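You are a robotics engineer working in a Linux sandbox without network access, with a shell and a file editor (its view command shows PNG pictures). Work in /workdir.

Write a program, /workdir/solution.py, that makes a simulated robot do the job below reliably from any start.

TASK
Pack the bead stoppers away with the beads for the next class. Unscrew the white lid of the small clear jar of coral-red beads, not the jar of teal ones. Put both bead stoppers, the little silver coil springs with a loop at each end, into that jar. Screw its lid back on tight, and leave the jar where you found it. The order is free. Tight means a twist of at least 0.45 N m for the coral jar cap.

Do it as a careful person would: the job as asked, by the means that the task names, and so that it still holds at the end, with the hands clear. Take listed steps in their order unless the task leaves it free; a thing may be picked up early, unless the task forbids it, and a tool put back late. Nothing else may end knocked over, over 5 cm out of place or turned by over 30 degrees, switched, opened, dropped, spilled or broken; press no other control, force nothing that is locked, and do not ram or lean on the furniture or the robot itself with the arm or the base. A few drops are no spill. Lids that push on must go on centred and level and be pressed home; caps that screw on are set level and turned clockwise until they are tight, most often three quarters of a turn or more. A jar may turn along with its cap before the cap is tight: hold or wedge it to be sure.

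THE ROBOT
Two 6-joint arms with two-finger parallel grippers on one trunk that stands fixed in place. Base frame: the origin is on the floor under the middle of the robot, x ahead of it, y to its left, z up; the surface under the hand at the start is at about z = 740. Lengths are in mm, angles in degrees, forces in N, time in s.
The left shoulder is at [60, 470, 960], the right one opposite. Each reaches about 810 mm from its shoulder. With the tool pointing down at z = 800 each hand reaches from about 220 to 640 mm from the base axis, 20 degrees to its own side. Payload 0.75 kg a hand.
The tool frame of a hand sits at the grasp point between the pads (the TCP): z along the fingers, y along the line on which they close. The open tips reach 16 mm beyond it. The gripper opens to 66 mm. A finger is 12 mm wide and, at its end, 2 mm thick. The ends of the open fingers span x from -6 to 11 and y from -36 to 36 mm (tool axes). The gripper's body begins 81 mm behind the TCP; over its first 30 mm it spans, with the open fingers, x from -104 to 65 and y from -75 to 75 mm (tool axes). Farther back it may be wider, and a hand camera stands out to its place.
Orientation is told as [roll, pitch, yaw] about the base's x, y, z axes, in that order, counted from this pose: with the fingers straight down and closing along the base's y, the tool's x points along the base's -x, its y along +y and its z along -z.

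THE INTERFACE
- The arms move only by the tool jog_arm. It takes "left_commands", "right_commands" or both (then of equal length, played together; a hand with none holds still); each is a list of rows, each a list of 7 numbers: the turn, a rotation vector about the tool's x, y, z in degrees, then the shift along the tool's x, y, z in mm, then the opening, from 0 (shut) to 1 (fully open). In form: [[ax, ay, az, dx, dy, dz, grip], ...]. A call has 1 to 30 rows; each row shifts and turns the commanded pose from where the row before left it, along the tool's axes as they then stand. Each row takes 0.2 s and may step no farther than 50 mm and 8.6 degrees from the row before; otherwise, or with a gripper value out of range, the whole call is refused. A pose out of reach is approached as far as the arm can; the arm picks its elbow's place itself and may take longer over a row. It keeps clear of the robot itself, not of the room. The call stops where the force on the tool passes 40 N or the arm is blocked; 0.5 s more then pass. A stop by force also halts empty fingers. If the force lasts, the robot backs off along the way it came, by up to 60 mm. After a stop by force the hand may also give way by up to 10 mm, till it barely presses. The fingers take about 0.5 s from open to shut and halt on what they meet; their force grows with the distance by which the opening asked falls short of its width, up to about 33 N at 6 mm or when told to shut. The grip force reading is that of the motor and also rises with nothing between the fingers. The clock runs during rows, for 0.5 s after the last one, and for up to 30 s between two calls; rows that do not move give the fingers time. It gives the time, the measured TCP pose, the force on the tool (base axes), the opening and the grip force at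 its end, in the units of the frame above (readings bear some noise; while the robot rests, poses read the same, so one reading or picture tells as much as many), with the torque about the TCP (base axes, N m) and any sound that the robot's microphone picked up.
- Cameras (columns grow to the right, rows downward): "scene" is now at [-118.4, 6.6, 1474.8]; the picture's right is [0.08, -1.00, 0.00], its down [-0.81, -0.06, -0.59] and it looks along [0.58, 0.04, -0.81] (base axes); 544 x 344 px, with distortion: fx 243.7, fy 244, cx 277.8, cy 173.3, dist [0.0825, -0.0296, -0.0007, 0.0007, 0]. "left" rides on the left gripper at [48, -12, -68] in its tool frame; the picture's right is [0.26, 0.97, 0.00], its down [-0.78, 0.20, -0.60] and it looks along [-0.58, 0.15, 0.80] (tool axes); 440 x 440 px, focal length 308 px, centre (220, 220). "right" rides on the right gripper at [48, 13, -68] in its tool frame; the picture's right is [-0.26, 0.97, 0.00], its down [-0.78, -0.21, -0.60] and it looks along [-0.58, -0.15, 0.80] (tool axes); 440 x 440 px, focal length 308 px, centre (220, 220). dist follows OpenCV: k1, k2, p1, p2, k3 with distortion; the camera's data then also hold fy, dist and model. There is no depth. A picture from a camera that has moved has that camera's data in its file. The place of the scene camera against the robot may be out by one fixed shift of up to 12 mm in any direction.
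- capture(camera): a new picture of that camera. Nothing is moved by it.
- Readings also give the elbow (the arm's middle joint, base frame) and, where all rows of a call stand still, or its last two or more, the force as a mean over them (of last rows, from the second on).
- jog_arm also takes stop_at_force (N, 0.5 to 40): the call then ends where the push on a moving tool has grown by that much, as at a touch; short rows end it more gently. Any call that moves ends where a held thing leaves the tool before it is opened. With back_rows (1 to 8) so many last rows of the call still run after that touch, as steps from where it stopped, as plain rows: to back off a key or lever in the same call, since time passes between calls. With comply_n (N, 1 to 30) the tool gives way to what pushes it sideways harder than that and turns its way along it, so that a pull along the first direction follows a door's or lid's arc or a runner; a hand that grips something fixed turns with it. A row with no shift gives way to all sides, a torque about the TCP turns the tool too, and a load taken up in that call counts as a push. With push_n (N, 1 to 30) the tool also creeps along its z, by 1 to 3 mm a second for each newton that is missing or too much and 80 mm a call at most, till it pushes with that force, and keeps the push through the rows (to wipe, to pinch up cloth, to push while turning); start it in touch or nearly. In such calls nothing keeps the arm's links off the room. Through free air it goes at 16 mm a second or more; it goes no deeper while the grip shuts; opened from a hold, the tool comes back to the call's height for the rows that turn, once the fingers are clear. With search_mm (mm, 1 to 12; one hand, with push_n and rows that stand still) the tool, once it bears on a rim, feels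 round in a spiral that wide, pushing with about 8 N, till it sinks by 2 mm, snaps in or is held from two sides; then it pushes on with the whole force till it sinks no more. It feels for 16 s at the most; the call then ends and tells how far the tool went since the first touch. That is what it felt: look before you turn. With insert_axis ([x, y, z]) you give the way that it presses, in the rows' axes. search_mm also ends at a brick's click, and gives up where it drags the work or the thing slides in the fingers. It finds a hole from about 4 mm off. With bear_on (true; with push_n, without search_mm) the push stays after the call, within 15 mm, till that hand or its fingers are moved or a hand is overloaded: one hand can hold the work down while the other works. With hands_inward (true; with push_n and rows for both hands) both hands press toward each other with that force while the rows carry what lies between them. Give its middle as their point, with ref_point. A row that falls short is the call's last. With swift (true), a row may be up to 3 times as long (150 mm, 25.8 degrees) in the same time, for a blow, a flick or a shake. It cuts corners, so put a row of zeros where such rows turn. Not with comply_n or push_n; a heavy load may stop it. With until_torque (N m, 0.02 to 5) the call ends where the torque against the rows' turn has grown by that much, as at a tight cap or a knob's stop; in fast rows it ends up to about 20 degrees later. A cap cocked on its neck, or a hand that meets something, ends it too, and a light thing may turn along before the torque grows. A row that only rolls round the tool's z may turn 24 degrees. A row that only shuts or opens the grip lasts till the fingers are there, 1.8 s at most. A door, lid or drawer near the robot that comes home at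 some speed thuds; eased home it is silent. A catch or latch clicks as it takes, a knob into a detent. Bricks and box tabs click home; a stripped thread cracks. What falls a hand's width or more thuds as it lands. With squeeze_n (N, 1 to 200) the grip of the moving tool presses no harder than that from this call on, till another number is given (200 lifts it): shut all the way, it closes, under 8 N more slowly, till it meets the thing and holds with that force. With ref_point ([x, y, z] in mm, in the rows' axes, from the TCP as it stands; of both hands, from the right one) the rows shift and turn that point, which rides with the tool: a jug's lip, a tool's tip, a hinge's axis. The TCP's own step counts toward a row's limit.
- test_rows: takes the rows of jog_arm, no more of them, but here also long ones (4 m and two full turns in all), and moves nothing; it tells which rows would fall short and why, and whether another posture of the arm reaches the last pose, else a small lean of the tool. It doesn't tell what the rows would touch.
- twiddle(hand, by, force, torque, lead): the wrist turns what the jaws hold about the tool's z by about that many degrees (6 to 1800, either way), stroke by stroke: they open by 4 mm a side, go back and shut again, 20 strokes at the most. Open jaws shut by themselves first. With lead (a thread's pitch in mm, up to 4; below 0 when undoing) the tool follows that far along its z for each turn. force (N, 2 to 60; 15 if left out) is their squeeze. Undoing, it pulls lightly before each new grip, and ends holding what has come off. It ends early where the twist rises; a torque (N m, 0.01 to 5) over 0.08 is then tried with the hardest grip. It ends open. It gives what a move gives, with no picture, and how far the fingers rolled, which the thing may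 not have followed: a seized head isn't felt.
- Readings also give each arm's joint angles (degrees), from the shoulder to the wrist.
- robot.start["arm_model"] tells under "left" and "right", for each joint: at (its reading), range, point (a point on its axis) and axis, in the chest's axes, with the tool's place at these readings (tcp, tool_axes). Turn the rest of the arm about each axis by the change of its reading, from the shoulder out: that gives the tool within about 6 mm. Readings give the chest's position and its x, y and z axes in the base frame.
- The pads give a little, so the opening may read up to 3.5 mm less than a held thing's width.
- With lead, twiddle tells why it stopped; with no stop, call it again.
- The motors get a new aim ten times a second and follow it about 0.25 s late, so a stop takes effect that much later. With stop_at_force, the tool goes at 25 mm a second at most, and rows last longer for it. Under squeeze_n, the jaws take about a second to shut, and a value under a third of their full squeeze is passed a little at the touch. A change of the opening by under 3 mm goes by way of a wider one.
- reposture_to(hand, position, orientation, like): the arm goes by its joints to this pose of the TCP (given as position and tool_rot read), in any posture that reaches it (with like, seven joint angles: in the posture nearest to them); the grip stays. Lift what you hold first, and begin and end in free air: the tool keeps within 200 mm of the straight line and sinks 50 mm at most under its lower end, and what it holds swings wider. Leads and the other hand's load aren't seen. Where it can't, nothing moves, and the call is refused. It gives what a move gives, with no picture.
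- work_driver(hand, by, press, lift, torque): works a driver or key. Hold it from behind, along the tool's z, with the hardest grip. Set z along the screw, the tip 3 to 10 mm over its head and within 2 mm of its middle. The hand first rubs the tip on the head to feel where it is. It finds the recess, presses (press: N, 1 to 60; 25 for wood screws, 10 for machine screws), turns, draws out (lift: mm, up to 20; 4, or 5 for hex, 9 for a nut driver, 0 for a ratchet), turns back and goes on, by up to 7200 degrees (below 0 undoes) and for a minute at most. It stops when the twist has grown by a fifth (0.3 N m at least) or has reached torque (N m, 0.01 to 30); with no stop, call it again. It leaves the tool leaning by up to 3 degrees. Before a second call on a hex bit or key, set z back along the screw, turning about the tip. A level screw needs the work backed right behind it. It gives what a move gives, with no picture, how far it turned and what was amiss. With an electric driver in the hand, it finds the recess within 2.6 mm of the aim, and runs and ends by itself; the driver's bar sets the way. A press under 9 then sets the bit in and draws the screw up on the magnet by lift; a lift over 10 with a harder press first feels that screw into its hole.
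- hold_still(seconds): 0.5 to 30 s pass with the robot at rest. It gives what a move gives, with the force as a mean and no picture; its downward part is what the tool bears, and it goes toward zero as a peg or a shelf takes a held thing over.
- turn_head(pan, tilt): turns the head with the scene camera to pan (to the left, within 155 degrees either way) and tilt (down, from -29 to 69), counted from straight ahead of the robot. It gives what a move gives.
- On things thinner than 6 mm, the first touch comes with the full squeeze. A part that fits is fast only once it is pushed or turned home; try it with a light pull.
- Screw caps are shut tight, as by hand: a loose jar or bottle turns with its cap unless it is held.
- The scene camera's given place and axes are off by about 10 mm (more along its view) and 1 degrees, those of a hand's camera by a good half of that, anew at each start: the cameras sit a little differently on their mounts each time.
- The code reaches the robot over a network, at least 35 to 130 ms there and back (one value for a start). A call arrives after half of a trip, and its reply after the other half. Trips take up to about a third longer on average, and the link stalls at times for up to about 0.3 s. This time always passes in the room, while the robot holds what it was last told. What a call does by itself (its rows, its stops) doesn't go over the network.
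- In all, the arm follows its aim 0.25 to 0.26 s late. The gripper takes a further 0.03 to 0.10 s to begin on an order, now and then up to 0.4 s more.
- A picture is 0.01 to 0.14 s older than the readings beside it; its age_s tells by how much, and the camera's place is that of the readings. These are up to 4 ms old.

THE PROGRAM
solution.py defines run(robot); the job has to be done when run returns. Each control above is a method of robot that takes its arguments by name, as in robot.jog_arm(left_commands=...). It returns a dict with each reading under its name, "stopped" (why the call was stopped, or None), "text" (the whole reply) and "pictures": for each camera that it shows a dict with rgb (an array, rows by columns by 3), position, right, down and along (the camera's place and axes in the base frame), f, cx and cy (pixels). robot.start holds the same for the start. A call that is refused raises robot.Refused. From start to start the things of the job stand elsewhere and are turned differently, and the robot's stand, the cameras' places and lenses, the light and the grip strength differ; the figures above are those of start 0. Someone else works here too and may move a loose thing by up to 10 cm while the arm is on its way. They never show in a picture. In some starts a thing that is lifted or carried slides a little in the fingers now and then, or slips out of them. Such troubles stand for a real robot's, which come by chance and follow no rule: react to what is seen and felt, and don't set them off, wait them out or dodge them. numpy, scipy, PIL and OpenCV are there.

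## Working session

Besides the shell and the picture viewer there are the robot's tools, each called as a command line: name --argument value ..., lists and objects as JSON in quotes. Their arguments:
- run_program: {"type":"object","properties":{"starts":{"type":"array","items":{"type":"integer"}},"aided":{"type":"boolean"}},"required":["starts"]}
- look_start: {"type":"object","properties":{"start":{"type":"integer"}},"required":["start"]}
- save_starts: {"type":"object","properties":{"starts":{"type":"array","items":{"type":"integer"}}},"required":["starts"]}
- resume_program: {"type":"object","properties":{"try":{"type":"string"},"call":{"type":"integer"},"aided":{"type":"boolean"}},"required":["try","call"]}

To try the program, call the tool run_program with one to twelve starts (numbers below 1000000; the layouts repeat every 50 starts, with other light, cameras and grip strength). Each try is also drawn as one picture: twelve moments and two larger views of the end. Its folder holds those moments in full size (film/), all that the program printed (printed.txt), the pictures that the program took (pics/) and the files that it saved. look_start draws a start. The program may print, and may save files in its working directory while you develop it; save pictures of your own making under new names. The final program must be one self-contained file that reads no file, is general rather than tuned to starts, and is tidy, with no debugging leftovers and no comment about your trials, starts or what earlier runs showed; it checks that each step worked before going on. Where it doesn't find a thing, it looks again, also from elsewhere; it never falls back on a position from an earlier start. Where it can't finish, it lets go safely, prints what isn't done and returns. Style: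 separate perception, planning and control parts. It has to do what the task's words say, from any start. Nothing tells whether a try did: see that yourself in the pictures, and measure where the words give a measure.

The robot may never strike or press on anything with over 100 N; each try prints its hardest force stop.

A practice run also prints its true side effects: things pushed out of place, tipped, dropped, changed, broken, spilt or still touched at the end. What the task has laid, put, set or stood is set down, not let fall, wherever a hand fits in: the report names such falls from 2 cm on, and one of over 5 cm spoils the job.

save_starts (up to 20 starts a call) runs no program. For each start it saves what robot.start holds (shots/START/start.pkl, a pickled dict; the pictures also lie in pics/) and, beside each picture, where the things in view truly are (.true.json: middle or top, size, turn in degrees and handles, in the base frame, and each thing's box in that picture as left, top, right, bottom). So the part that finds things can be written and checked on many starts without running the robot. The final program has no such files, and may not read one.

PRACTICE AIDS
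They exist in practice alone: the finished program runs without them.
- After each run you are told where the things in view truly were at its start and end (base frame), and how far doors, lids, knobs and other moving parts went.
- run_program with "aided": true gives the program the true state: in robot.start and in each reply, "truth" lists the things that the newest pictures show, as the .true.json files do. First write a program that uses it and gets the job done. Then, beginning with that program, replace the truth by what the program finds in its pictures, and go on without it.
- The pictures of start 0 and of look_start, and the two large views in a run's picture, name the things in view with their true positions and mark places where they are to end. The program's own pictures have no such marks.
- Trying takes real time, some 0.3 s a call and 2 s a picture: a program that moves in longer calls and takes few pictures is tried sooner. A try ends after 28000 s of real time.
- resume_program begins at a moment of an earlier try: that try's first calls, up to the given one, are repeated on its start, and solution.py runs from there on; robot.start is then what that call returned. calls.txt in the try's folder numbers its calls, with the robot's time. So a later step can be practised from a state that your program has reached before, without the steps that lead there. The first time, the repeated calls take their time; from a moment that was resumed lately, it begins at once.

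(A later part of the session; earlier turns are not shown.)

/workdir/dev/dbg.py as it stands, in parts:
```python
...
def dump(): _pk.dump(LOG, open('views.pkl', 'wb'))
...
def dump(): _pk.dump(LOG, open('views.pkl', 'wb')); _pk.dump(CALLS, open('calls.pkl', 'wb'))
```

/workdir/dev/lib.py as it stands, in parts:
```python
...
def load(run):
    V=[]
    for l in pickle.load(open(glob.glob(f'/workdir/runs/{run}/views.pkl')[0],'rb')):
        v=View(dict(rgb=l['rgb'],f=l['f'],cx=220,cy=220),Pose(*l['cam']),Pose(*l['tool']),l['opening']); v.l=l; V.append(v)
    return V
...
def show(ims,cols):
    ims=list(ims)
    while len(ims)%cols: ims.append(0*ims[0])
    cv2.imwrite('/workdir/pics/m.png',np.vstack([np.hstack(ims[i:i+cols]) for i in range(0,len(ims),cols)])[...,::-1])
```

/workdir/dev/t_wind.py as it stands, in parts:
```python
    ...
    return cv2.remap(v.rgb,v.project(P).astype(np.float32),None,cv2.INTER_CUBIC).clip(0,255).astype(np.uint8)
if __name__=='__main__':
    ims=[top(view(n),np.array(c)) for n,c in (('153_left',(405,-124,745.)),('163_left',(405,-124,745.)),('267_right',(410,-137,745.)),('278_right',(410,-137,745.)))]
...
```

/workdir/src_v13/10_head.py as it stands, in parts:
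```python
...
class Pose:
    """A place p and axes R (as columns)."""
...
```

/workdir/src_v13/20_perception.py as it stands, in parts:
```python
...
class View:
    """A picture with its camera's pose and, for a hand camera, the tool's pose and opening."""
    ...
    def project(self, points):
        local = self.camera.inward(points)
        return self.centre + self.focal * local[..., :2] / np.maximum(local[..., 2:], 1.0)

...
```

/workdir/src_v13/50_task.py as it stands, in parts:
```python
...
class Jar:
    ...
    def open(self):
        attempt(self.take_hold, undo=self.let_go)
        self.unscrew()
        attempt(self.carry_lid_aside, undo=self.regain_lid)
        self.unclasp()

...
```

run_program --starts '[4,9,15,22,31,37,43,48]' --aided true

```text
start 4: the program ran to its end; ended at 597 s after 324 calls; force stops 0; side effects: none; picture: runs/061_start4/film.png
truly, at the start (base frame, mm): coral bead jar middle [450.0, -150.0, 836.0], turned -90.0 degrees; spring bead stopper middle [474.0, 100.0, 745.0], turned -90.0 degrees; spring bead stopper middle [527.0, 52.0, 745.0], turned -24.0 degrees; coral jar cap middle [450.0, -150.0, 869.0], turned -90.0 degrees; acrylic block middle [450.0, -150.0, 770.0], turned -90.0 degrees; oval resin pendant middle [630.0, -170.0, 742.0], turned -90.0 degrees; round resin pendant middle [630.0, -110.0, 742.0], turned -90.0 degrees; silver band ring middle [600.0, 50.0, 742.0], turned -90.0 degrees
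truly, at the end (base frame, mm): coral bead jar middle [450.0, -150.0, 836.0], turned -90.0 degrees; spring bead stopper middle [338.0, 30.0, 745.0], turned -53.0 degrees; spring bead stopper middle [542.0, -99.0, 745.0], turned -169.0 degrees; coral jar cap middle [450.0, -150.0, 869.0], turned -90.0 degrees; acrylic block middle [450.0, -150.0, 770.0], turned -90.0 degrees; tool drawer middle [504.0, 92.0, 637.0], slid to 0.0 (shut 0.0, open 340.0); round resin pendant middle [630.0, -110.0, 742.0], turned -90.0 degrees; repair dish middle [640.0, 160.0, 752.0], turned -90.0 degrees; oval resin pendant middle [630.0, -170.0, 742.0], turned -90.0 degrees; bead scale tare button middle [599.0, -565.0, 759.0], slid to -0.0 (shut 0.0, open 2.0); bead dish middle [615.0, 310.0, 757.0], turned -90.0 degrees; hand mirror middle [685.0, -315.0, 746.0], turned 0.0 degrees; bead scale middle [685.0, -510.0, 749.0], turned -90.0 degrees; packing drawer middle [504.0, -437.0, 637.0], slid to 0.0 (shut 0.0, open 340.0)
truly, parts that move: packing drawer slides from 0 (shut) to 340 (open) mm: 0 at the start, 0 to 0 on the way, 0 at the end; tool drawer slides from 0 (shut) to 340 (open) mm: 0 at the start, 0 to 0 on the way, 0 at the end; bead scale tare button slides from 0 (shut) to 2 (open) mm: -0 at the start, -0 to -0 on the way, -0 at the end; lamp timer key slides from 0 (shut) to 2 (open) mm: -0 at the start, -0 to -0 on the way, -0 at the end; 10 dollar key slides from 0 (shut) to 2 (open) mm: -0 at the start, -0 to -0 on the way, -0 at the end; lamp tray slides from 0 (shut) to 100 (open) mm: 0 at the start, 0 to 0 on the way, 0 at the end; cleaner start key slides from 0 (shut) to 2 (open) mm: -0 at the start, -0 to -0 on the way, -0 at the end; turntable key slides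 from 0 (shut) to 2 (open) mm: -0 at the start, -0 to -0 on the way, -0 at the end
drop 0 ([-20, 92, -91], -57, 0) left views 19+4 jar moved 0
drop 1 ([-38, 117, -92], -172, 133) left views 23+4 jar moved 0
drop 2 ([92, 51, -91], -169, 0) LOST views 27+22 jar moved 0
drop 3 ([1, 140, -91], -113, 180) left views 53+11 jar moved 0
drop 4 ([-15, 106, -92], -105, 133) left views 64+4 jar moved 0
drop 5 ([-60, 86, -91], -67, 0) left views 68+4 jar moved 0
Not done: the lid is untouched; 2 of 2 stoppers were not seen to go into the jar.

start 9: the program ran to its end; ended at 483 s after 265 calls; force stops 0; side effects: none; picture: runs/061_start9/film.png
truly, at the start (base frame, mm): coral bead jar middle [400.0, -150.0, 836.0], turned -90.0 degrees; spring bead stopper middle [373.0, 159.0, 745.0], turned -7.0 degrees; spring bead stopper middle [455.0, 160.0, 745.0], turned -15.0 degrees; coral jar cap middle [400.0, -150.0, 869.0], turned -90.0 degrees; acrylic block middle [400.0, -150.0, 770.0], turned -90.0 degrees; silver band ring middle [550.0, 50.0, 742.0], turned -90.0 degrees; silver signet ring middle [550.0, 10.0, 744.0], turned -90.0 degrees; repair dish middle [590.0, 160.0, 752.0], turned -90.0 degrees
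truly, at the end (base frame, mm): coral bead jar middle [400.0, -150.0, 836.0], turned -90.0 degrees; spring bead stopper middle [331.0, 35.0, 745.0], turned 116.0 degrees; coral jar cap middle [400.0, -150.0, 869.0], turned -90.0 degrees; acrylic block middle [400.0, -150.0, 770.0], turned -90.0 degrees; hand mirror middle [635.0, -315.0, 746.0], turned 0.0 degrees; bead scale middle [635.0, -510.0, 749.0], turned -90.0 degrees; silver signet ring middle [550.0, 10.0, 744.0], turned -90.0 degrees; oval resin pendant middle [580.0, -170.0, 742.0], turned -90.0 degrees; tool drawer middle [454.0, 92.0, 637.0], slid to 0.0 (shut 0.0, open 340.0); packing drawer middle [454.0, -437.0, 637.0], slid to 0.0 (shut 0.0, open 340.0); repair dish middle [590.0, 160.0, 752.0], turned -90.0 degrees; round resin pendant middle [580.0, -110.0, 742.0], turned -90.0 degrees; coin middle [525.0, -655.0, 741.0], turned -90.0 degrees; coin middle [525.0, -690.0, 741.0], turned -90.0 degrees; card reader middle [629.0, -690.0, 750.0], turned -90.0 degrees; rubber stamp middle [810.0, -560.0, 779.0], turned -90.0 degrees
truly, parts that move: packing drawer slides from 0 (shut) to 340 (open) mm: 0 at the start, 0 to 0 on the way, 0 at the end; tool drawer slides from 0 (shut) to 340 (open) mm: 0 at the start, 0 to 0 on the way, 0 at the end; cleaner start key slides from 0 (shut) to 2 (open) mm: -0 at the start, -0 to -0 on the way, -0 at the end; bead scale tare button slides from 0 (shut) to 2 (open) mm: -0 at the start, -0 to -0 on the way, -0 at the end; lamp timer key slides from 0 (shut) to 2 (open) mm: -0 at the start, -0 to -0 on the way, -0 at the end; lamp tray slides from 0 (shut) to 100 (open) mm: 0 at the start, 0 to 0 on the way, 0 at the end; reader OK key slides from 0 (shut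) to 2 (open) mm: -0 at the start, -0 to -0 on the way, -0 at the end; turntable key slides from 0 (shut) to 2 (open) mm: -0 at the start, -0 to -0 on the way, -0 at the end
drop 0 ([-29, 101, -91], -60, 0) left views 20+4 jar moved 0
drop 1 ([-35, 87, -91], -62, 0) left views 24+4 jar moved 0
drop 2 ([-44, 80, -91], -77, 0) left views 28+4 jar moved 0
drop 3 ([-61, 63, -92], -108, 133) left views 32+8 jar moved 0
drop 4 ([-54, 60, -91], -96, 0) left views 40+4 jar moved 0
drop 5 ([-43, 86, -91], -117, 0) left views 44+4 jar moved 0
Not done: the lid is untouched; 2 of 2 stoppers were not seen to go into the jar.

start 15: the program ran to its end; ended at 558 s after 297 calls; force stops 0; side effects: none; picture: runs/061_start15/film.png
truly, at the start (base frame, mm): coral bead jar middle [400.0, -100.0, 836.0], turned -90.0 degrees; spring bead stopper middle [351.0, 234.0, 745.0], turned -6.0 degrees; spring bead stopper middle [421.0, 141.0, 745.0], turned 39.0 degrees; coral jar cap middle [400.0, -100.0, 869.0], turned -90.0 degrees; acrylic block middle [400.0, -100.0, 770.0], turned -90.0 degrees
truly, at the end (base frame, mm): coral bead jar middle [401.0, -101.0, 836.0], turned -90.0 degrees; spring bead stopper middle [384.0, -46.0, 745.0], turned -144.0 degrees; coral jar cap middle [401.0, -101.0, 869.0], turned -90.0 degrees; acrylic block middle [400.0, -100.0, 770.0], turned -90.0 degrees; oval resin pendant middle [580.0, -120.0, 742.0], turned -90.0 degrees; round resin pendant middle [580.0, -60.0, 742.0], turned -90.0 degrees; hand mirror middle [635.0, -265.0, 746.0], turned 0.0 degrees; silver bangle middle [620.0, 80.0, 743.0], turned -90.0 degrees; packing drawer middle [454.0, -387.0, 637.0], slid to 0.0 (shut 0.0, open 340.0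); lamp timer key middle [810.0, -110.0, 826.0], slid to -0.0 (shut 0.0, open 2.0); bead scale middle [635.0, -460.0, 749.0], turned -90.0 degrees; lamp tray middle [815.0, -110.0, 759.0], slid to 0.0 (shut 0.0, open 100.0); teal jar cap middle [650.0, 400.0, 809.0], turned -90.0 degrees; bead scale tare button middle [549.0, -515.0, 759.0], slid to -0.0 (shut 0.0, open 2.0); bead dish middle [565.0, 360.0, 757.0], turned -90.0 degrees; purple bracelet middle [620.0, 555.0, 852.0], turned -90.0 degrees
truly, parts that move: bead scale tare button slides from 0 (shut) to 2 (open) mm: -0 at the start, -0 to -0 on the way, -0 at the end; tool drawer slides from 0 (shut) to 340 (open) mm: 0 at the start, 0 to 0 on the way, 0 at the end; packing drawer slides from 0 (shut) to 340 (open) mm: 0 at the start, 0 to 0 on the way, 0 at the end; lamp timer key slides from 0 (shut) to 2 (open) mm: -0 at the start, -0 to -0 on the way, -0 at the end; lamp tray slides from 0 (shut) to 100 (open) mm: 0 at the start, 0 to 0 on the way, 0 at the end; cleaner start key slides from 0 (shut) to 2 (open) mm: -0 at the start, -0 to -0 on the way, -0 at the end; 10 dollar key slides from 0 (shut) to 2 (open) mm: -0 at the start, -0 to -0 on the way, -0 at the end; 25 dollar key slides from 0 (shut) to 2 (open) mm: -0 at the start, -0 to -0 on the way, -0 at the end
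drop 0 ([-30, 179, -91], 10, 0) left views 20+4 jar moved 0
drop 1 ([-27, 97, -91], -69, 0) left views 24+4 jar moved 0
drop 2 ([-17, 55, -91], -144, 0) LOST views 28+25 jar moved 0
drop 3 ([11, 145, -88], 45, 90) left views 57+5 jar moved 0
drop 4 ([17, 65, -92], -40, 133) LOST views 62+17 jar moved 0
Not done: the lid is untouched; 2 of 2 stoppers were not seen to go into the jar.

start 22: the program ran to its end; ended at 534 s after 293 calls; force stops 0; side effects: none; picture: runs/061_start22/film.png
truly, at the start (base frame, mm): coral bead jar middle [400.0, -150.0, 836.0], turned -90.0 degrees; spring bead stopper middle [307.0, 143.0, 745.0], turned -41.0 degrees; spring bead stopper middle [426.0, 81.0, 745.0], turned 135.0 degrees; coral jar cap middle [400.0, -150.0, 869.0], turned -90.0 degrees; acrylic block middle [400.0, -150.0, 770.0], turned -90.0 degrees; silver band ring middle [550.0, 50.0, 742.0], turned -90.0 degrees; silver signet ring middle [550.0, 10.0, 744.0], turned -90.0 degrees; repair dish middle [590.0, 160.0, 752.0], turned -90.0 degrees
truly, at the end (base frame, mm): coral bead jar middle [403.0, -150.0, 836.0], turned -89.0 degrees; spring bead stopper middle [317.0, 43.0, 744.0], turned 115.0 degrees; coral jar cap middle [403.0, -150.0, 869.0], turned -89.0 degrees; acrylic block middle [400.0, -150.0, 770.0], turned -90.0 degrees; hand mirror middle [635.0, -315.0, 746.0], turned 0.0 degrees; bead scale middle [635.0, -510.0, 749.0], turned -90.0 degrees; bead scale tare button middle [549.0, -565.0, 759.0], slid to -0.0 (shut 0.0, open 2.0); silver band ring middle [550.0, 50.0, 742.0], turned -90.0 degrees; silver signet ring middle [550.0, 10.0, 744.0], turned -90.0 degrees; oval resin pendant middle [580.0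, -170.0, 742.0], turned -90.0 degrees; tool drawer middle [454.0, 92.0, 637.0], slid to 0.0 (shut 0.0, open 340.0); packing drawer middle [454.0, -437.0, 637.0], slid to 0.0 (shut 0.0, open 340.0); round resin pendant middle [580.0, -110.0, 742.0], turned -90.0 degrees; 10 dollar key middle [568.0, -654.0, 761.0], slid to -0.0 (shut 0.0, open 2.0); repair dish middle [590.0, 160.0, 752.0], turned -90.0 degrees; coin middle [525.0, -655.0, 741.0], turned -90.0 degrees
truly, parts that move: tool drawer slides from 0 (shut) to 340 (open) mm: 0 at the start, 0 to 0 on the way, 0 at the end; cleaner start key slides from 0 (shut) to 2 (open) mm: -0 at the start, -0 to -0 on the way, -0 at the end; bead scale tare button slides from 0 (shut) to 2 (open) mm: -0 at the start, -0 to -0 on the way, -0 at the end; packing drawer slides from 0 (shut) to 340 (open) mm: 0 at the start, 0 to 0 on the way, 0 at the end; lamp timer key slides from 0 (shut) to 2 (open) mm: -0 at the start, -0 to -0 on the way, -0 at the end; lamp tray slides from 0 (shut) to 100 (open) mm: 0 at the start, 0 to 0 on the way, 0 at the end; turntable key slides from 0 (shut) to 2 (open) mm: -0 at the start, -0 to -0 on the way, -0 at the end; 10 dollar key slides from 0 (shut) to 2 (open) mm: -0 at the start, -0 to -0 on the way, -0 at the end
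drop 0 ([3, 164, -91], 124, 0) left views 19+4 jar moved 0
drop 1 ([-12, 129, -91], 128, 0) left views 23+4 jar moved 0
drop 2 ([-49, 92, -91], 176, 0) left views 27+10 jar moved 0
drop 3 ([-53, 94, -91], -26, 180) left views 37+7 jar moved 0
drop 4 ([-98, 152, -91], 19, 0) left views 44+4 jar moved 0
drop 5 ([-82, 151, -92], 100, 133) left views 48+6 jar moved 0
Not done: the lid is untouched; 2 of 2 stoppers were not seen to go into the jar.

start 31: the program ran to its end; ended at 805 s after 444 calls; force stops 1, the hardest at 40 N; side effects: none; picture: runs/061_start31/film.png
truly, at the start (base frame, mm): coral bead jar middle [450.0, -150.0, 836.0], turned -90.0 degrees; spring bead stopper middle [454.0, 67.0, 745.0], turned -89.0 degrees; spring bead stopper middle [481.0, 126.0, 745.0], turned 91.0 degrees; coral jar cap middle [450.0, -150.0, 869.0], turned -90.0 degrees; acrylic block middle [450.0, -150.0, 770.0], turned -90.0 degrees
truly, at the end (base frame, mm): coral bead jar middle [451.0, -148.0, 836.0], turned -90.0 degrees; spring bead stopper middle [454.0, 67.0, 745.0], turned -89.0 degrees; spring bead stopper middle [352.0, 33.0, 745.0], turned 124.0 degrees; coral jar cap middle [451.0, -148.0, 869.0], turned -90.0 degrees; acrylic block middle [450.0, -150.0, 770.0], turned -90.0 degrees; oval resin pendant middle [630.0, -170.0, 742.0], turned -90.0 degrees; round resin pendant middle [630.0, -110.0, 742.0], turned -90.0 degrees; silver band ring middle [600.0, 50.0, 742.0], turned -90.0 degrees; silver signet ring middle [600.0, 10.0, 744.0], turned -90.0 degrees; hand mirror middle [685.0, -315.0, 746.0], turned 0.0 degrees; tool drawer middle [504.0, 92.0, 637.0], slid to 0.0 (shut 0.0, open 340.0); repair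 dish middle [640.0, 160.0, 752.0], turned -90.0 degrees; silver bangle middle [670.0, 30.0, 743.0], turned -90.0 degrees; packing drawer middle [504.0, -437.0, 637.0], slid to 0.0 (shut 0.0, open 340.0); bead scale middle [685.0, -510.0, 749.0], turned -90.0 degrees; bead dish middle [615.0, 310.0, 757.0], turned -90.0 degrees
truly, parts that move: tool drawer slides from 0 (shut) to 340 (open) mm: 0 at the start, 0 to 0 on the way, 0 at the end; cleaner start key slides from 0 (shut) to 2 (open) mm: -0 at the start, -0 to -0 on the way, -0 at the end; packing drawer slides from 0 (shut) to 340 (open) mm: 0 at the start, 0 to 0 on the way, 0 at the end; bead scale tare button slides from 0 (shut) to 2 (open) mm: -0 at the start, -0 to -0 on the way, -0 at the end; lamp timer key slides from 0 (shut) to 2 (open) mm: -0 at the start, -0 to -0 on the way, -0 at the end; lamp tray slides from 0 (shut) to 100 (open) mm: 0 at the start, 0 to 0 on the way, 0 at the end; turntable key slides from 0 (shut) to 2 (open) mm: -0 at the start, -0 to -0 on the way, -0 at the end; 10 dollar key slides from 0 (shut) to 2 (open) mm: -0 at the start, -0 to -0 on the way, -0 at the end
drop 0 ([-25, 101, -91], 106, 0) left views 21+4 jar moved 0
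drop 1 ([-24, 86, -88], 113, 90) right views 25+26 jar moved 0
drop 2 ([-79, 91, -91], 84, 0) left views 51+8 jar moved 0
drop 3 ([-51, 87, -91], 47, 0) left views 59+8 jar moved 0
drop 4 ([-77, 39, -91], 148, 0) left views 67+4 jar moved 0
drop 5 ([-98, -72, -91], 149, 0) right views 71+22 jar moved 0
Not done: the lid is untouched; 2 of 2 stoppers were not seen to go into the jar.

start 37: the program ran to its end; ended at 425 s after 241 calls; force stops 0; side effects: none; picture: runs/061_start37/film.png
truly, at the start (base frame, mm): coral bead jar middle [450.0, -150.0, 836.0], turned -90.0 degrees; spring bead stopper middle [451.0, 30.0, 745.0], turned -173.0 degrees; spring bead stopper middle [537.0, 106.0, 745.0], turned 83.0 degrees; coral jar cap middle [450.0, -150.0, 869.0], turned -90.0 degrees; acrylic block middle [450.0, -150.0, 770.0], turned -90.0 degrees; oval resin pendant middle [630.0, -170.0, 742.0], turned -90.0 degrees; round resin pendant middle [630.0, -110.0, 742.0], turned -90.0 degrees
truly, at the end (base frame, mm): coral bead jar middle [450.0, -153.0, 836.0], turned -90.0 degrees; spring bead stopper middle [344.0, 30.0, 745.0], turned -56.0 degrees; spring bead stopper middle [537.0, 106.0, 745.0], turned 83.0 degrees; coral jar cap middle [450.0, -153.0, 869.0], turned -90.0 degrees; acrylic block middle [450.0, -150.0, 770.0], turned -90.0 degrees; hand mirror middle [685.0, -315.0, 746.0], turned 0.0 degrees; bead scale middle [685.0, -510.0, 749.0], turned -90.0 degrees; oval resin pendant middle [630.0, -170.0, 742.0], turned -90.0 degrees; silver signet ring middle [600.0, 10.0, 744.0], turned -90.0 degrees; silver band ring middle [600.0, 50.0, 742.0], turned -90.0 degrees; packing drawer middle [504.0,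 -437.0, 637.0], slid to 0.0 (shut 0.0, open 340.0); tool drawer middle [504.0, 92.0, 637.0], slid to 0.0 (shut 0.0, open 340.0); round resin pendant middle [630.0, -110.0, 742.0], turned -90.0 degrees; coin middle [575.0, -655.0, 741.0], turned -90.0 degrees; repair dish middle [640.0, 160.0, 752.0], turned -90.0 degrees; silver bangle middle [670.0, 30.0, 743.0], turned -90.0 degrees
truly, parts that move: packing drawer slides from 0 (shut) to 340 (open) mm: 0 at the start, 0 to 0 on the way, 0 at the end; tool drawer slides from 0 (shut) to 340 (open) mm: 0 at the start, 0 to 0 on the way, 0 at the end; bead scale tare button slides from 0 (shut) to 2 (open) mm: -0 at the start, -0 to -0 on the way, -0 at the end; lamp timer key slides from 0 (shut) to 2 (open) mm: -0 at the start, -0 to -0 on the way, -0 at the end; 10 dollar key slides from 0 (shut) to 2 (open) mm: -0 at the start, -0 to -0 on the way, -0 at the end; lamp tray slides from 0 (shut) to 100 (open) mm: 0 at the start, 0 to 0 on the way, 0 at the end; cleaner start key slides from 0 (shut) to 2 (open) mm: -0 at the start, -0 to -0 on the way, -0 at the end; turntable plate turns from 0 (shut) to 360 (open) degrees: -0 at the start, -0 to -0 on the way, -0 at the end
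drop 0 ([-65, 162, -91], -91, 0) left views 20+4 jar moved 0
drop 1 ([-76, 156, -91], 144, 0) left views 24+4 jar moved 0
drop 2 ([-77, 157, -91], 145, 0) left views 28+4 jar moved 0
drop 3 ([-65, 127, -91], 139, 0) left views 32+4 jar moved 0
drop 4 ([-26, 119, -91], -96, 0) left views 36+4 jar moved 0
drop 5 ([-36, 96, -91], -80, 0) left views 40+4 jar moved 0
Not done: the lid is untouched; 2 of 2 stoppers were not seen to go into the jar.

start 43: the program ran to its end; ended at 600 s after 319 calls; force stops 0; side effects: none; picture: runs/061_start43/film.png
truly, at the start (base frame, mm): coral bead jar middle [350.0, -200.0, 836.0], turned -90.0 degrees; spring bead stopper middle [239.0, 15.0, 745.0], turned 23.0 degrees; spring bead stopper middle [396.0, 98.0, 745.0], turned 12.0 degrees; coral jar cap middle [350.0, -200.0, 869.0], turned -90.0 degrees; acrylic block middle [350.0, -200.0, 770.0], turned -90.0 degrees; silver band ring middle [500.0, 0.0, 742.0], turned -90.0 degrees; silver signet ring middle [500.0, -40.0, 744.0], turned -90.0 degrees; repair dish middle [540.0, 110.0, 752.0], turned -90.0 degrees; silver bangle middle [570.0, -20.0, 743.0], turned -90.0 degrees; round resin pendant middle [530.0, -160.0, 742.0], turned -90.0 degrees; bead dish middle [515.0, 260.0, 757.0], turned -90.0 degrees
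truly, at the end (base frame, mm): coral bead jar middle [350.0, -200.0, 836.0], turned -90.0 degrees; spring bead stopper middle [239.0, 15.0, 745.0], turned 23.0 degrees; spring bead stopper middle [249.0, -10.0, 744.0], turned 111.0 degrees; coral jar cap middle [350.0, -200.0, 869.0], turned -90.0 degrees; oval resin pendant middle [530.0, -220.0, 742.0], turned -90.0 degrees; acrylic block middle [350.0, -200.0, 770.0], turned -90.0 degrees; round resin pendant middle [530.0, -160.0, 742.0], turned -90.0 degrees; silver signet ring middle [500.0, -40.0, 744.0], turned -90.0 degrees; hand mirror middle [585.0, -365.0, 746.0], turned 0.0 degrees; silver band ring middle [500.0, 0.0, 742.0], turned -90.0 degrees; silver bangle middle [570.0, -20.0, 743.0], turned -90.0 degrees; lamp tray middle [765.0, -210.0, 759.0], slid to 0.0 (shut 0.0, open 100.0); repair dish middle [540.0, 110.0, 752.0], turned -90.0 degrees; resin curing lamp middle [800.0, -210.0, 782.0], turned -90.0 degrees; bead scale middle [585.0, -560.0, 749.0], turned -90.0 degrees; cleaner lid middle [759.0, 30.0, 857.0], turned to -0.0 degrees (shut 0.0, open 100.0)
truly, parts that move: cleaner start key slides from 0 (shut) to 2 (open) mm: -0 at the start, -0 to -0 on the way, -0 at the end; lamp timer key slides from 0 (shut) to 2 (open) mm: -0 at the start, -0 to -0 on the way, -0 at the end; lamp tray slides from 0 (shut) to 100 (open) mm: 0 at the start, 0 to 0 on the way, 0 at the end; turntable plate turns from 0 (shut) to 360 (open) degrees: -0 at the start, -0 to -0 on the way, -0 at the end; cleaner lid turns from 0 (shut) to 100 (open) degrees: -0 at the start, -0 to -0 on the way, -0 at the end; bead scale tare button slides from 0 (shut) to 2 (open) mm: -0 at the start, -0 to -0 on the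 way, -0 at the end; turntable key slides from 0 (shut) to 2 (open) mm: -0 at the start, -0 to -0 on the way, -0 at the end; 10 dollar key slides from 0 (shut) to 2 (open) mm: -0 at the start, -0 to -0 on the way, -0 at the end
drop 0 ([23, 159, -91], 38, 0) left views 19+4 jar moved 0
drop 1 ([-9, 88, -88], 91, 90) right views 23+29 jar moved 0
drop 2 ([-102, 152, -88], 75, 90) left views 52+4 jar moved 0
drop 3 ([-88, 144, -91], 76, 180) left views 56+4 jar moved 0
drop 4 ([-92, 144, -91], 79, 180) left views 60+4 jar moved 0
drop 5 ([-98, 146, -92], 85, 133) left views 64+4 jar moved 0
Not done: the lid is untouched; 2 of 2 stoppers were not seen to go into the jar.

start 48: the program ran to its end; ended at 608 s after 314 calls; force stops 0; side effects: none; picture: runs/061_start48/film.png
truly, at the start (base frame, mm): coral bead jar middle [400.0, -150.0, 836.0], turned -90.0 degrees; spring bead stopper middle [441.0, 157.0, 745.0], turned -99.0 degrees; spring bead stopper middle [493.0, 127.0, 745.0], turned 20.0 degrees; coral jar cap middle [400.0, -150.0, 869.0], turned -90.0 degrees; acrylic block middle [400.0, -150.0, 770.0], turned -90.0 degrees; silver band ring middle [550.0, 50.0, 742.0], turned -90.0 degrees; silver signet ring middle [550.0, 10.0, 744.0], turned -90.0 degrees; repair dish middle [590.0, 160.0, 752.0], turned -90.0 degrees
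truly, at the end (base frame, mm): coral bead jar middle [400.0, -150.0, 836.0], turned -90.0 degrees; spring bead stopper middle [302.0, 37.0, 745.0], turned -58.0 degrees; spring bead stopper middle [449.0, -134.0, 745.0], turned -2.0 degrees; coral jar cap middle [400.0, -150.0, 869.0], turned -90.0 degrees; acrylic block middle [400.0, -150.0, 770.0], turned -90.0 degrees; silver band ring middle [550.0, 50.0, 742.0], turned -90.0 degrees; tool drawer middle [454.0, 92.0, 637.0], slid to 0.0 (shut 0.0, open 340.0); repair dish middle [590.0, 160.0, 752.0], turned -90.0 degrees; round resin pendant middle [580.0, -110.0, 742.0], turned -90.0 degrees; oval resin pendant middle [580.0, -170.0, 742.0], turned -90.0 degrees; bead dish middle [565.0, 310.0, 757.0], turned -90.0 degrees
truly, parts that move: tool drawer slides from 0 (shut) to 340 (open) mm: 0 at the start, 0 to 0 on the way, 0 at the end; cleaner start key slides from 0 (shut) to 2 (open) mm: -0 at the start, -0 to -0 on the way, -0 at the end; packing drawer slides from 0 (shut) to 340 (open) mm: 0 at the start, 0 to 0 on the way, 0 at the end; bead scale tare button slides from 0 (shut) to 2 (open) mm: -0 at the start, -0 to -0 on the way, -0 at the end; lamp timer key slides from 0 (shut) to 2 (open) mm: -0 at the start, -0 to -0 on the way, -0 at the end; lamp tray slides from 0 (shut) to 100 (open) mm: 0 at the start, 0 to 0 on the way, 0 at the end; turntable key slides from 0 (shut) to 2 (open) mm: -0 at the start, -0 to -0 on the way, -0 at the end; 10 dollar key slides from 0 (shut) to 2 (open) mm: -0 at the start, -0 to -0 on the way, -0 at the end
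drop 0 ([10, 104, -91], -54, 0) left views 20+4 jar moved 0
drop 1 ([-17, 77, -88], 114, 90) left views 24+10 jar moved 0
drop 2 ([49, 16, -91], -2, 180) LOST views 34+23 jar moved 0
drop 3 ([9, 150, -91], -74, 0) left views 61+4 jar moved 0
drop 4 ([-7, 148, -91], -78, 0) left views 65+4 jar moved 0
drop 5 ([-25, 123, -91], 36, 0) left views 69+4 jar moved 0
Not done: the lid is untouched; 2 of 2 stoppers were not seen to go into the jar.
```

```bash
cd /workdir && show(){ echo "== $1 drop $2"; sed -n "/## DROP $2/,/## OUTCOME/p" runs/061_start$1/trace.txt | grep -v -E "settle|reposture|low way" | sed -E 's/op [0-9.]+\/[0-9.]+ //; s/ead jar.*t0 stop/ stop/' | cut -c1-150 | grep -v -E "^[0-9]+ (try_for|pinch|note  v)"; }; show 15 2; show 15 4; show 31 1; show 43 1; show 48 2; show 4 2
```

```text
== 15 drop 2
## DROP 2 [360.9 -49.2 943.1]
251 note st[379.7 -55.6 744.7] h210 s0.19 v28  
251 draw_nearer [379.7 -55.6 744.7] v28  
255 note st[378.6 -54.  744.7] h210 s0.14 v29  
255 draw_nearer [378.6 -54.  744.7] v29  
259 note st[379.1 -54.5 744.7] h210 s0.16 v30  
259 draw_nearer [379.1 -54.5 744.7] v30  
262 note st[378.6 -53.9 744.7] h210 s0.15 v31  
262 draw_nearer [378.6 -53.9 744.7] v31  
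300 fetch  v40  
316 note st[380.6 -40.5 744.7] h210 s0.14 v41  
316 draw_nearer [380.6 -40.5 744.7] v41  
321 note st[380.9 -40.2 744.7] h210 s0.11 v42  
321 draw_nearer [380.9 -40.2 744.7] v42  
324 note st[380.5 -39.2 744.7] h210 s0.12 v43  
324 draw_nearer [380.5 -39.2 744.7] v43  
328 note st[379.9 -39.8 744.7] h225 s0.13 v44  
328 draw_nearer [379.9 -39.8 744.7] v44  
364 fetch  v52  
364 pass_over False v52  
## OUTCOME drop 2 ([-17, 55, -91], -144, 0) LOST views 28+25 jar moved 0
== 15 drop 4
## DROP 4 [382.5 -22.6 934.9]
520 fetch  v71  
558 fetch  v78  
558 pass_over False v78  
## OUTCOME drop 4 ([17, 65, -92], -40, 133) LOST views 62+17 jar moved 0
== 31 drop 1
## DROP 1 [403.6 -73.2 861.6]
196 note st[430.3 -57.5 744.7] h285 s0.09 v29  
   track st[419.7 -70.7 744.7] h111 s0.27 [ -0.6 -13.5  75. ] v30
   track st[422.5 -77.3 744.7] h120 s0.24 [ 4.2  0.7 37.7] v31
   track None None v32
224 pick  v32   stopper[427, -62, 748]y113t90
247 fetch  v38  
269 note st[426.8 -64.  744.7] h300 s0.08 v41  
   track st[430.8 -60.6 744.7] h114 s0.17 [-4.9 -6.3 66.8] v42
   track st[428.3 -64.7 745.7] h135 s0.14 [-0.9  6.9 36.4] v43
   track st[427.9 -61.1 744.7] h126 s0.14 [-5.5 -0.5 24.3] v44
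310 pick mid[ 3.8 -0.  11.6] v44   stopper[427, -63, 797]y125t85
310 fetch mid[ 3.8 -0.  11.6] v44  
331 lay_down [348.2 -48.3 744.7] v45  
334 note st[349.2 -34.5 744.7] h60 s0.18 v46  
334 pass_over True v46  
342 note st[352.7 -36.1 744.7] h60 s0.21 v47  
   track st[346.  -35.3 747.1] h60 s0.24 [ 1.4 -4.7 70.2] v48
   track st[344.  -38.  744.7] h60 s0.18 [ 3.1 -2.5 39.2] v49
   track st[343.8 -37.2 746.2] h57 s0.16 [ 6.  -0.7 22.3] v50
381 pick mid[ 5.6 -0.  10.7] v50   stopper[346, -39, 791]y58t0
381 fetch mid[ 5.6 -0.  10.7] v50  
## OUTCOME drop 1 ([-24, 86, -88], 113, 90) right views 25+26 jar moved 0
== 43 drop 1
## DROP 1 [ 316.6 -118.5  918.2]
192 note st[ 203.4 -137.5  744.7] h240 s0.09 st[ 346.4 -107.5  744.7] h270 s0.08 v25  
   !! left 198.1 left hand out of reach, approached as far as the arm can F[1.2, -3.0, 5.0] T[0.42, 0.07, -0.21] q[ 68.4  50.   57.9  25.   58.9 -62. 
   !! left 199.0 left hand out of reach, approached as far as the arm can F[1.4, -3.5, 5.4] T[0.42, 0.09, -0.22] q[ 68.4  50.1  57.9  25.1  58.9 -62.1
   track None None v26
203 pick  v26  ead jar[350, -200, 836]y-90t0 jar cap[350, -200, 869]y-90t0
252 fetch  v37  
287 note st[ 339.5 -112.7  744.7] h270 s0.10 v42  
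   track st[ 340.9 -110.7  744.7] h90 s0.17 [-5.3 -0.6 67.8] v43
   track st[ 341.5 -111.7  744.7] h93 s0.15 [-0.9 -0.3 36.6] v44
   track st[ 339.5 -112.3  744.7] h84 s0.14 [-3.1  1.2 23.6] v45
   ## right opening 9.6 -> 8.8 at 320.0 pos [339.3, -103.1, 754.7]
324 pick mid[ 4.4 -0.  12.1] v45   stopper[340, -112, 798]y84t90
324 fetch mid[ 4.4 -0.  12.1] v45  
   !! right 338.5 right hand out of reach, approached as far as the arm can F[1.4, 2.8, 6.4] T[-0.39, 0.23, -0.04] q[66.4 37.3 94.3 -0.4 47.4  4.3]
346 lay_down [241.7 -53.9 744.7] v46  
350 note st[240.5 -48.8 744.7] h60 s0.09 v47  
350 pass_over True v47  
359 note st[251.4 -49.3 744.7] h60 s0.10 v48  
   track st[246.6 -51.9 744.7] h63 s0.22 [-1.5 -1.4 71.6] v49
   track st[244.8 -52.1 744.7] h66 s0.20 [ 2.3 -0.2 37. ] v50
   track st[243.2 -51.5 744.7] h72 s0.17 [ 1.6 -2.3 24.8] v51
   !! left 385.1 left hand out of reach, approached as far as the arm can F[-0.9, 2.9, 5.2] T[0.43, 0.21, -0.02] q[ 69.9  55.6  58.6   2.4  65.8 -39. 
392 pick mid[ 2.4  0.  11.3] v51   stopper[246, -53, 799]y70t92
392 fetch mid[ 2.4  0.  11.3] v51  
## OUTCOME drop 1 ([-9, 88, -88], 91, 90) right views 23+29 jar moved 0
== 48 drop 2
## DROP 2 [363.3 -81.8 927.3]
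310 note st[ 458.5 -124.4  744.7] h0 s0.09 v34  
310 draw_nearer [ 458.5 -124.4  744.7] v34  
315 note st[ 453.4 -126.6  744.7] h210 s0.10 v35  
315 draw_nearer [ 453.4 -126.6  744.7] v35  
318 note st[ 453.8 -125.8  744.7] h210 s0.10 v36  
318 draw_nearer [ 453.8 -125.8  744.7] v36  
322 note st[ 454.3 -126.   744.7] h210 s0.08 v37  
322 draw_nearer [ 454.3 -126.   744.7] v37  
364 fetch  v47  
412 fetch  v56  
412 pass_over False v56  
## OUTCOME drop 2 ([49, 16, -91], -2, 180) LOST views 34+23 jar moved 0
== 4 drop 2
## DROP 2 [397.8 -72.3 893.9]
236 note st[ 531.7 -103.2  744.7] h195 s0.13 v27  
236 draw_nearer [ 531.7 -103.2  744.7] v27  
240 note st[533.8 -99.2 744.7] h195 s0.14 v28  
240 draw_nearer [533.8 -99.2 744.7] v28  
244 note st[ 533.4 -100.1  744.7] h195 s0.11 v29  
244 draw_nearer [ 533.4 -100.1  744.7] v29  
247 note st[533.  -99.5 744.7] h195 s0.14 v30  
247 draw_nearer [533.  -99.5 744.7] v30  
282 fetch  v38  
297 note st[ 538.7 -100.3  744.7] h195 s0.24 v39  
297 draw_nearer [ 538.7 -100.3  744.7] v39  
300 note st[539.2 -99.9 744.7] h195 s0.25 v40  
300 draw_nearer [539.2 -99.9 744.7] v40  
304 note st[ 538.5 -100.8  744.7] h195 s0.25 v41  
304 draw_nearer [ 538.5 -100.8  744.7] v41  
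308 note st[ 538.5 -100.4  744.7] h195 s0.26 v42  
308 draw_nearer [ 538.5 -100.4  744.7] v42  
333 fetch  v48  
333 pass_over False v48  
## OUTCOME drop 2 ([92, 51, -91], -169, 0) LOST views 27+22 jar moved 0
```

```bash
cd /workdir/dev && cat > mk_drop.py <<'EOF'
from lib import *
import os
# every view (far and close) in the drop runs in which a stopper lies on the table
out=[]
for d in sorted(glob.glob('/workdir/runs/06[0-9]_start*')):
    if not os.path.exists(d+'/views.pkl'): continue
    for i,l in enumerate(pickle.load(open(d+'/views.pkl','rb'))):
        T=[t for t in l['truth'] or [] if 'stopper' in t['name'] and t['centre'][2]<752]
        l=dict(l); l['others']=[t for t in l['truth'] or [] if 'stopper' not in t['name']]; l['truth']=T; l['name']=os.path.basename(d); l['i']=i
        out.append(l)
pickle.dump(out,open('drop.pkl','wb'))
import collections
print(len(out),collections.Counter((int(t['tilt']),l['tool'][0][2]>850) for l in out for t in l['truth']))
print([l['truth'] for l in out if l['truth']][0])
EOF
python3 mk_drop.py
cat > t_d1.py <<'EOF'
from lib import *
D=pickle.load(open('drop.pkl','rb'))
def mk(l): return View(dict(rgb=l['rgb'],f=l['f'],cx=220,cy=220),Pose(*l['cam']),Pose(*l['tool']),l['opening'])
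if __name__=='__main__':
    ims=[]
    for want in (90,133):
        n=0
        for l in D:
            for t in l['truth']:
                if t['tilt']==want and l['tool'][0][2]<850 and 'box' in t and np.linalg.norm((np.array(t['centre'])-l['tool'][0]))<90 and n<24:
                    b=t['box']; u=np.clip([(b[0]+b[2])//2,(b[1]+b[3])//2],75,365).astype(int)
                    im=cv2.resize(l['rgb'][u[1]-75:u[1]+75,u[0]-75:u[0]+75],(200,200),interpolation=cv2.INTER_CUBIC); cv2.putText(im,f"{l['name'][2:]} {l['i']} t{want}",(3,12),0,0.42,(0,0,255),1); ims.append(im); n+=1
    show(ims,8)
EOF
python3 t_d1.py
```

```text
847 Counter({(0, np.False_): 461, (0, np.True_): 418, (90, np.False_): 56, (90, np.True_): 54, (180, np.True_): 53, (133, np.False_): 49, (180, np.False_): 43, (133, np.True_): 31})
[{'name': 'spring bead stopper', 'centre': [445.0, 188.0, 745.0], 'size': [36.0, 16.0, 10.0], 'yaw': -15.0, 'tilt': 0, 'foot_top_z': [740.0, 750.0]}, {'name': 'spring bead stopper', 'centre': [464.0, 147.0, 745.0], 'size': [36.0, 16.0, 10.0], 'yaw': -179.0, 'tilt': 0, 'foot_top_z': [740.0, 750.0]}]Traceback (most recent call last):
  File "/workdir/dev/t_d1.py", line 13, in <module>
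    show(ims,8)
    ~~~~^^^^^^^
  File "/workdir/dev/lib.py", line 20, in show
    cv2.imwrite('/workdir/pics/m.png',np.vstack([np.hstack(ims[i:i+cols]) for i in range(0,len(ims),cols)])[...,::-1])
                                      ~~~~~~~~~^^^^^^^^^^^^^^^^^^^^^^^^^^^^^^^^^^^^^^^^^^^^^^^^^^^^^^^^^^^^
    return _nx.concatenate(arrs, 0, dtype=dtype, casting=casting)
           ~~~~~~~~~~~~~~~^^^^^^^^^^^^^^^^^^^^^^^^^^^^^^^^^^^^^^^
ValueError: need at least one array to concatenate
```

View /workdir/pics/m.png

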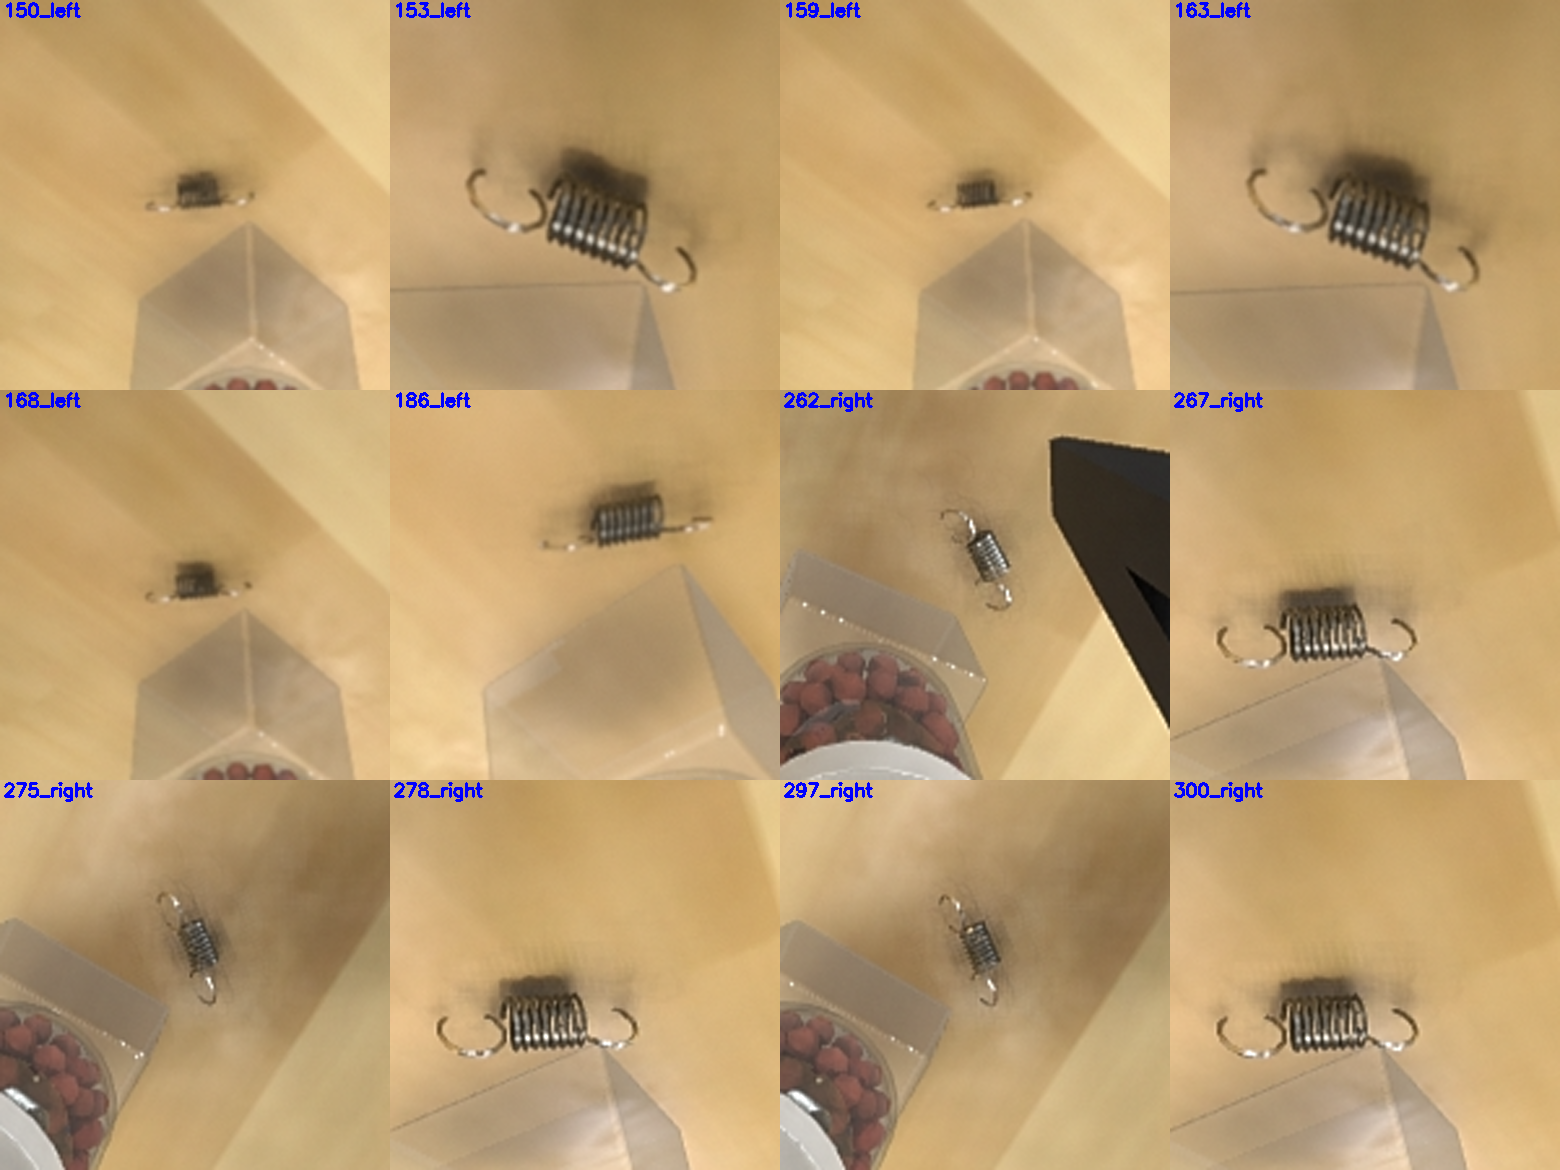

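```bash
cd /workdir/dev && cat > t_d1.py <<'EOF'
from lib import *
D=pickle.load(open('drop.pkl','rb'))
def mk(l): return View(dict(rgb=l['rgb'],f=l['f'],cx=220,cy=220),Pose(*l['cam']),Pose(*l['tool']),l['opening'])
if __name__=='__main__':
    ims=[]
    for want in (90,133):
        n=0
        for l in D:
            for t in l['truth']:
                if t['tilt']==want and l['tool'][0][2]<850 and np.linalg.norm((np.array(t['centre'])-l['tool'][0]))<90 and n<24:
                    u=np.clip(mk(l).project(np.array(t['centre'])),100,340).astype(int)
                    im=cv2.resize(l['rgb'][u[1]-100:u[1]+100,u[0]-100:u[0]+100],(200,200),interpolation=cv2.INTER_CUBIC); cv2.putText(im,f"{l['name'][2:]} {l['i']} t{want}",(3,12),0,0.42,(0,0,255),1); ims.append(im); n+=1
    show(ims,8)
EOF
python3 t_d1.py
```

```text
(no output)
```

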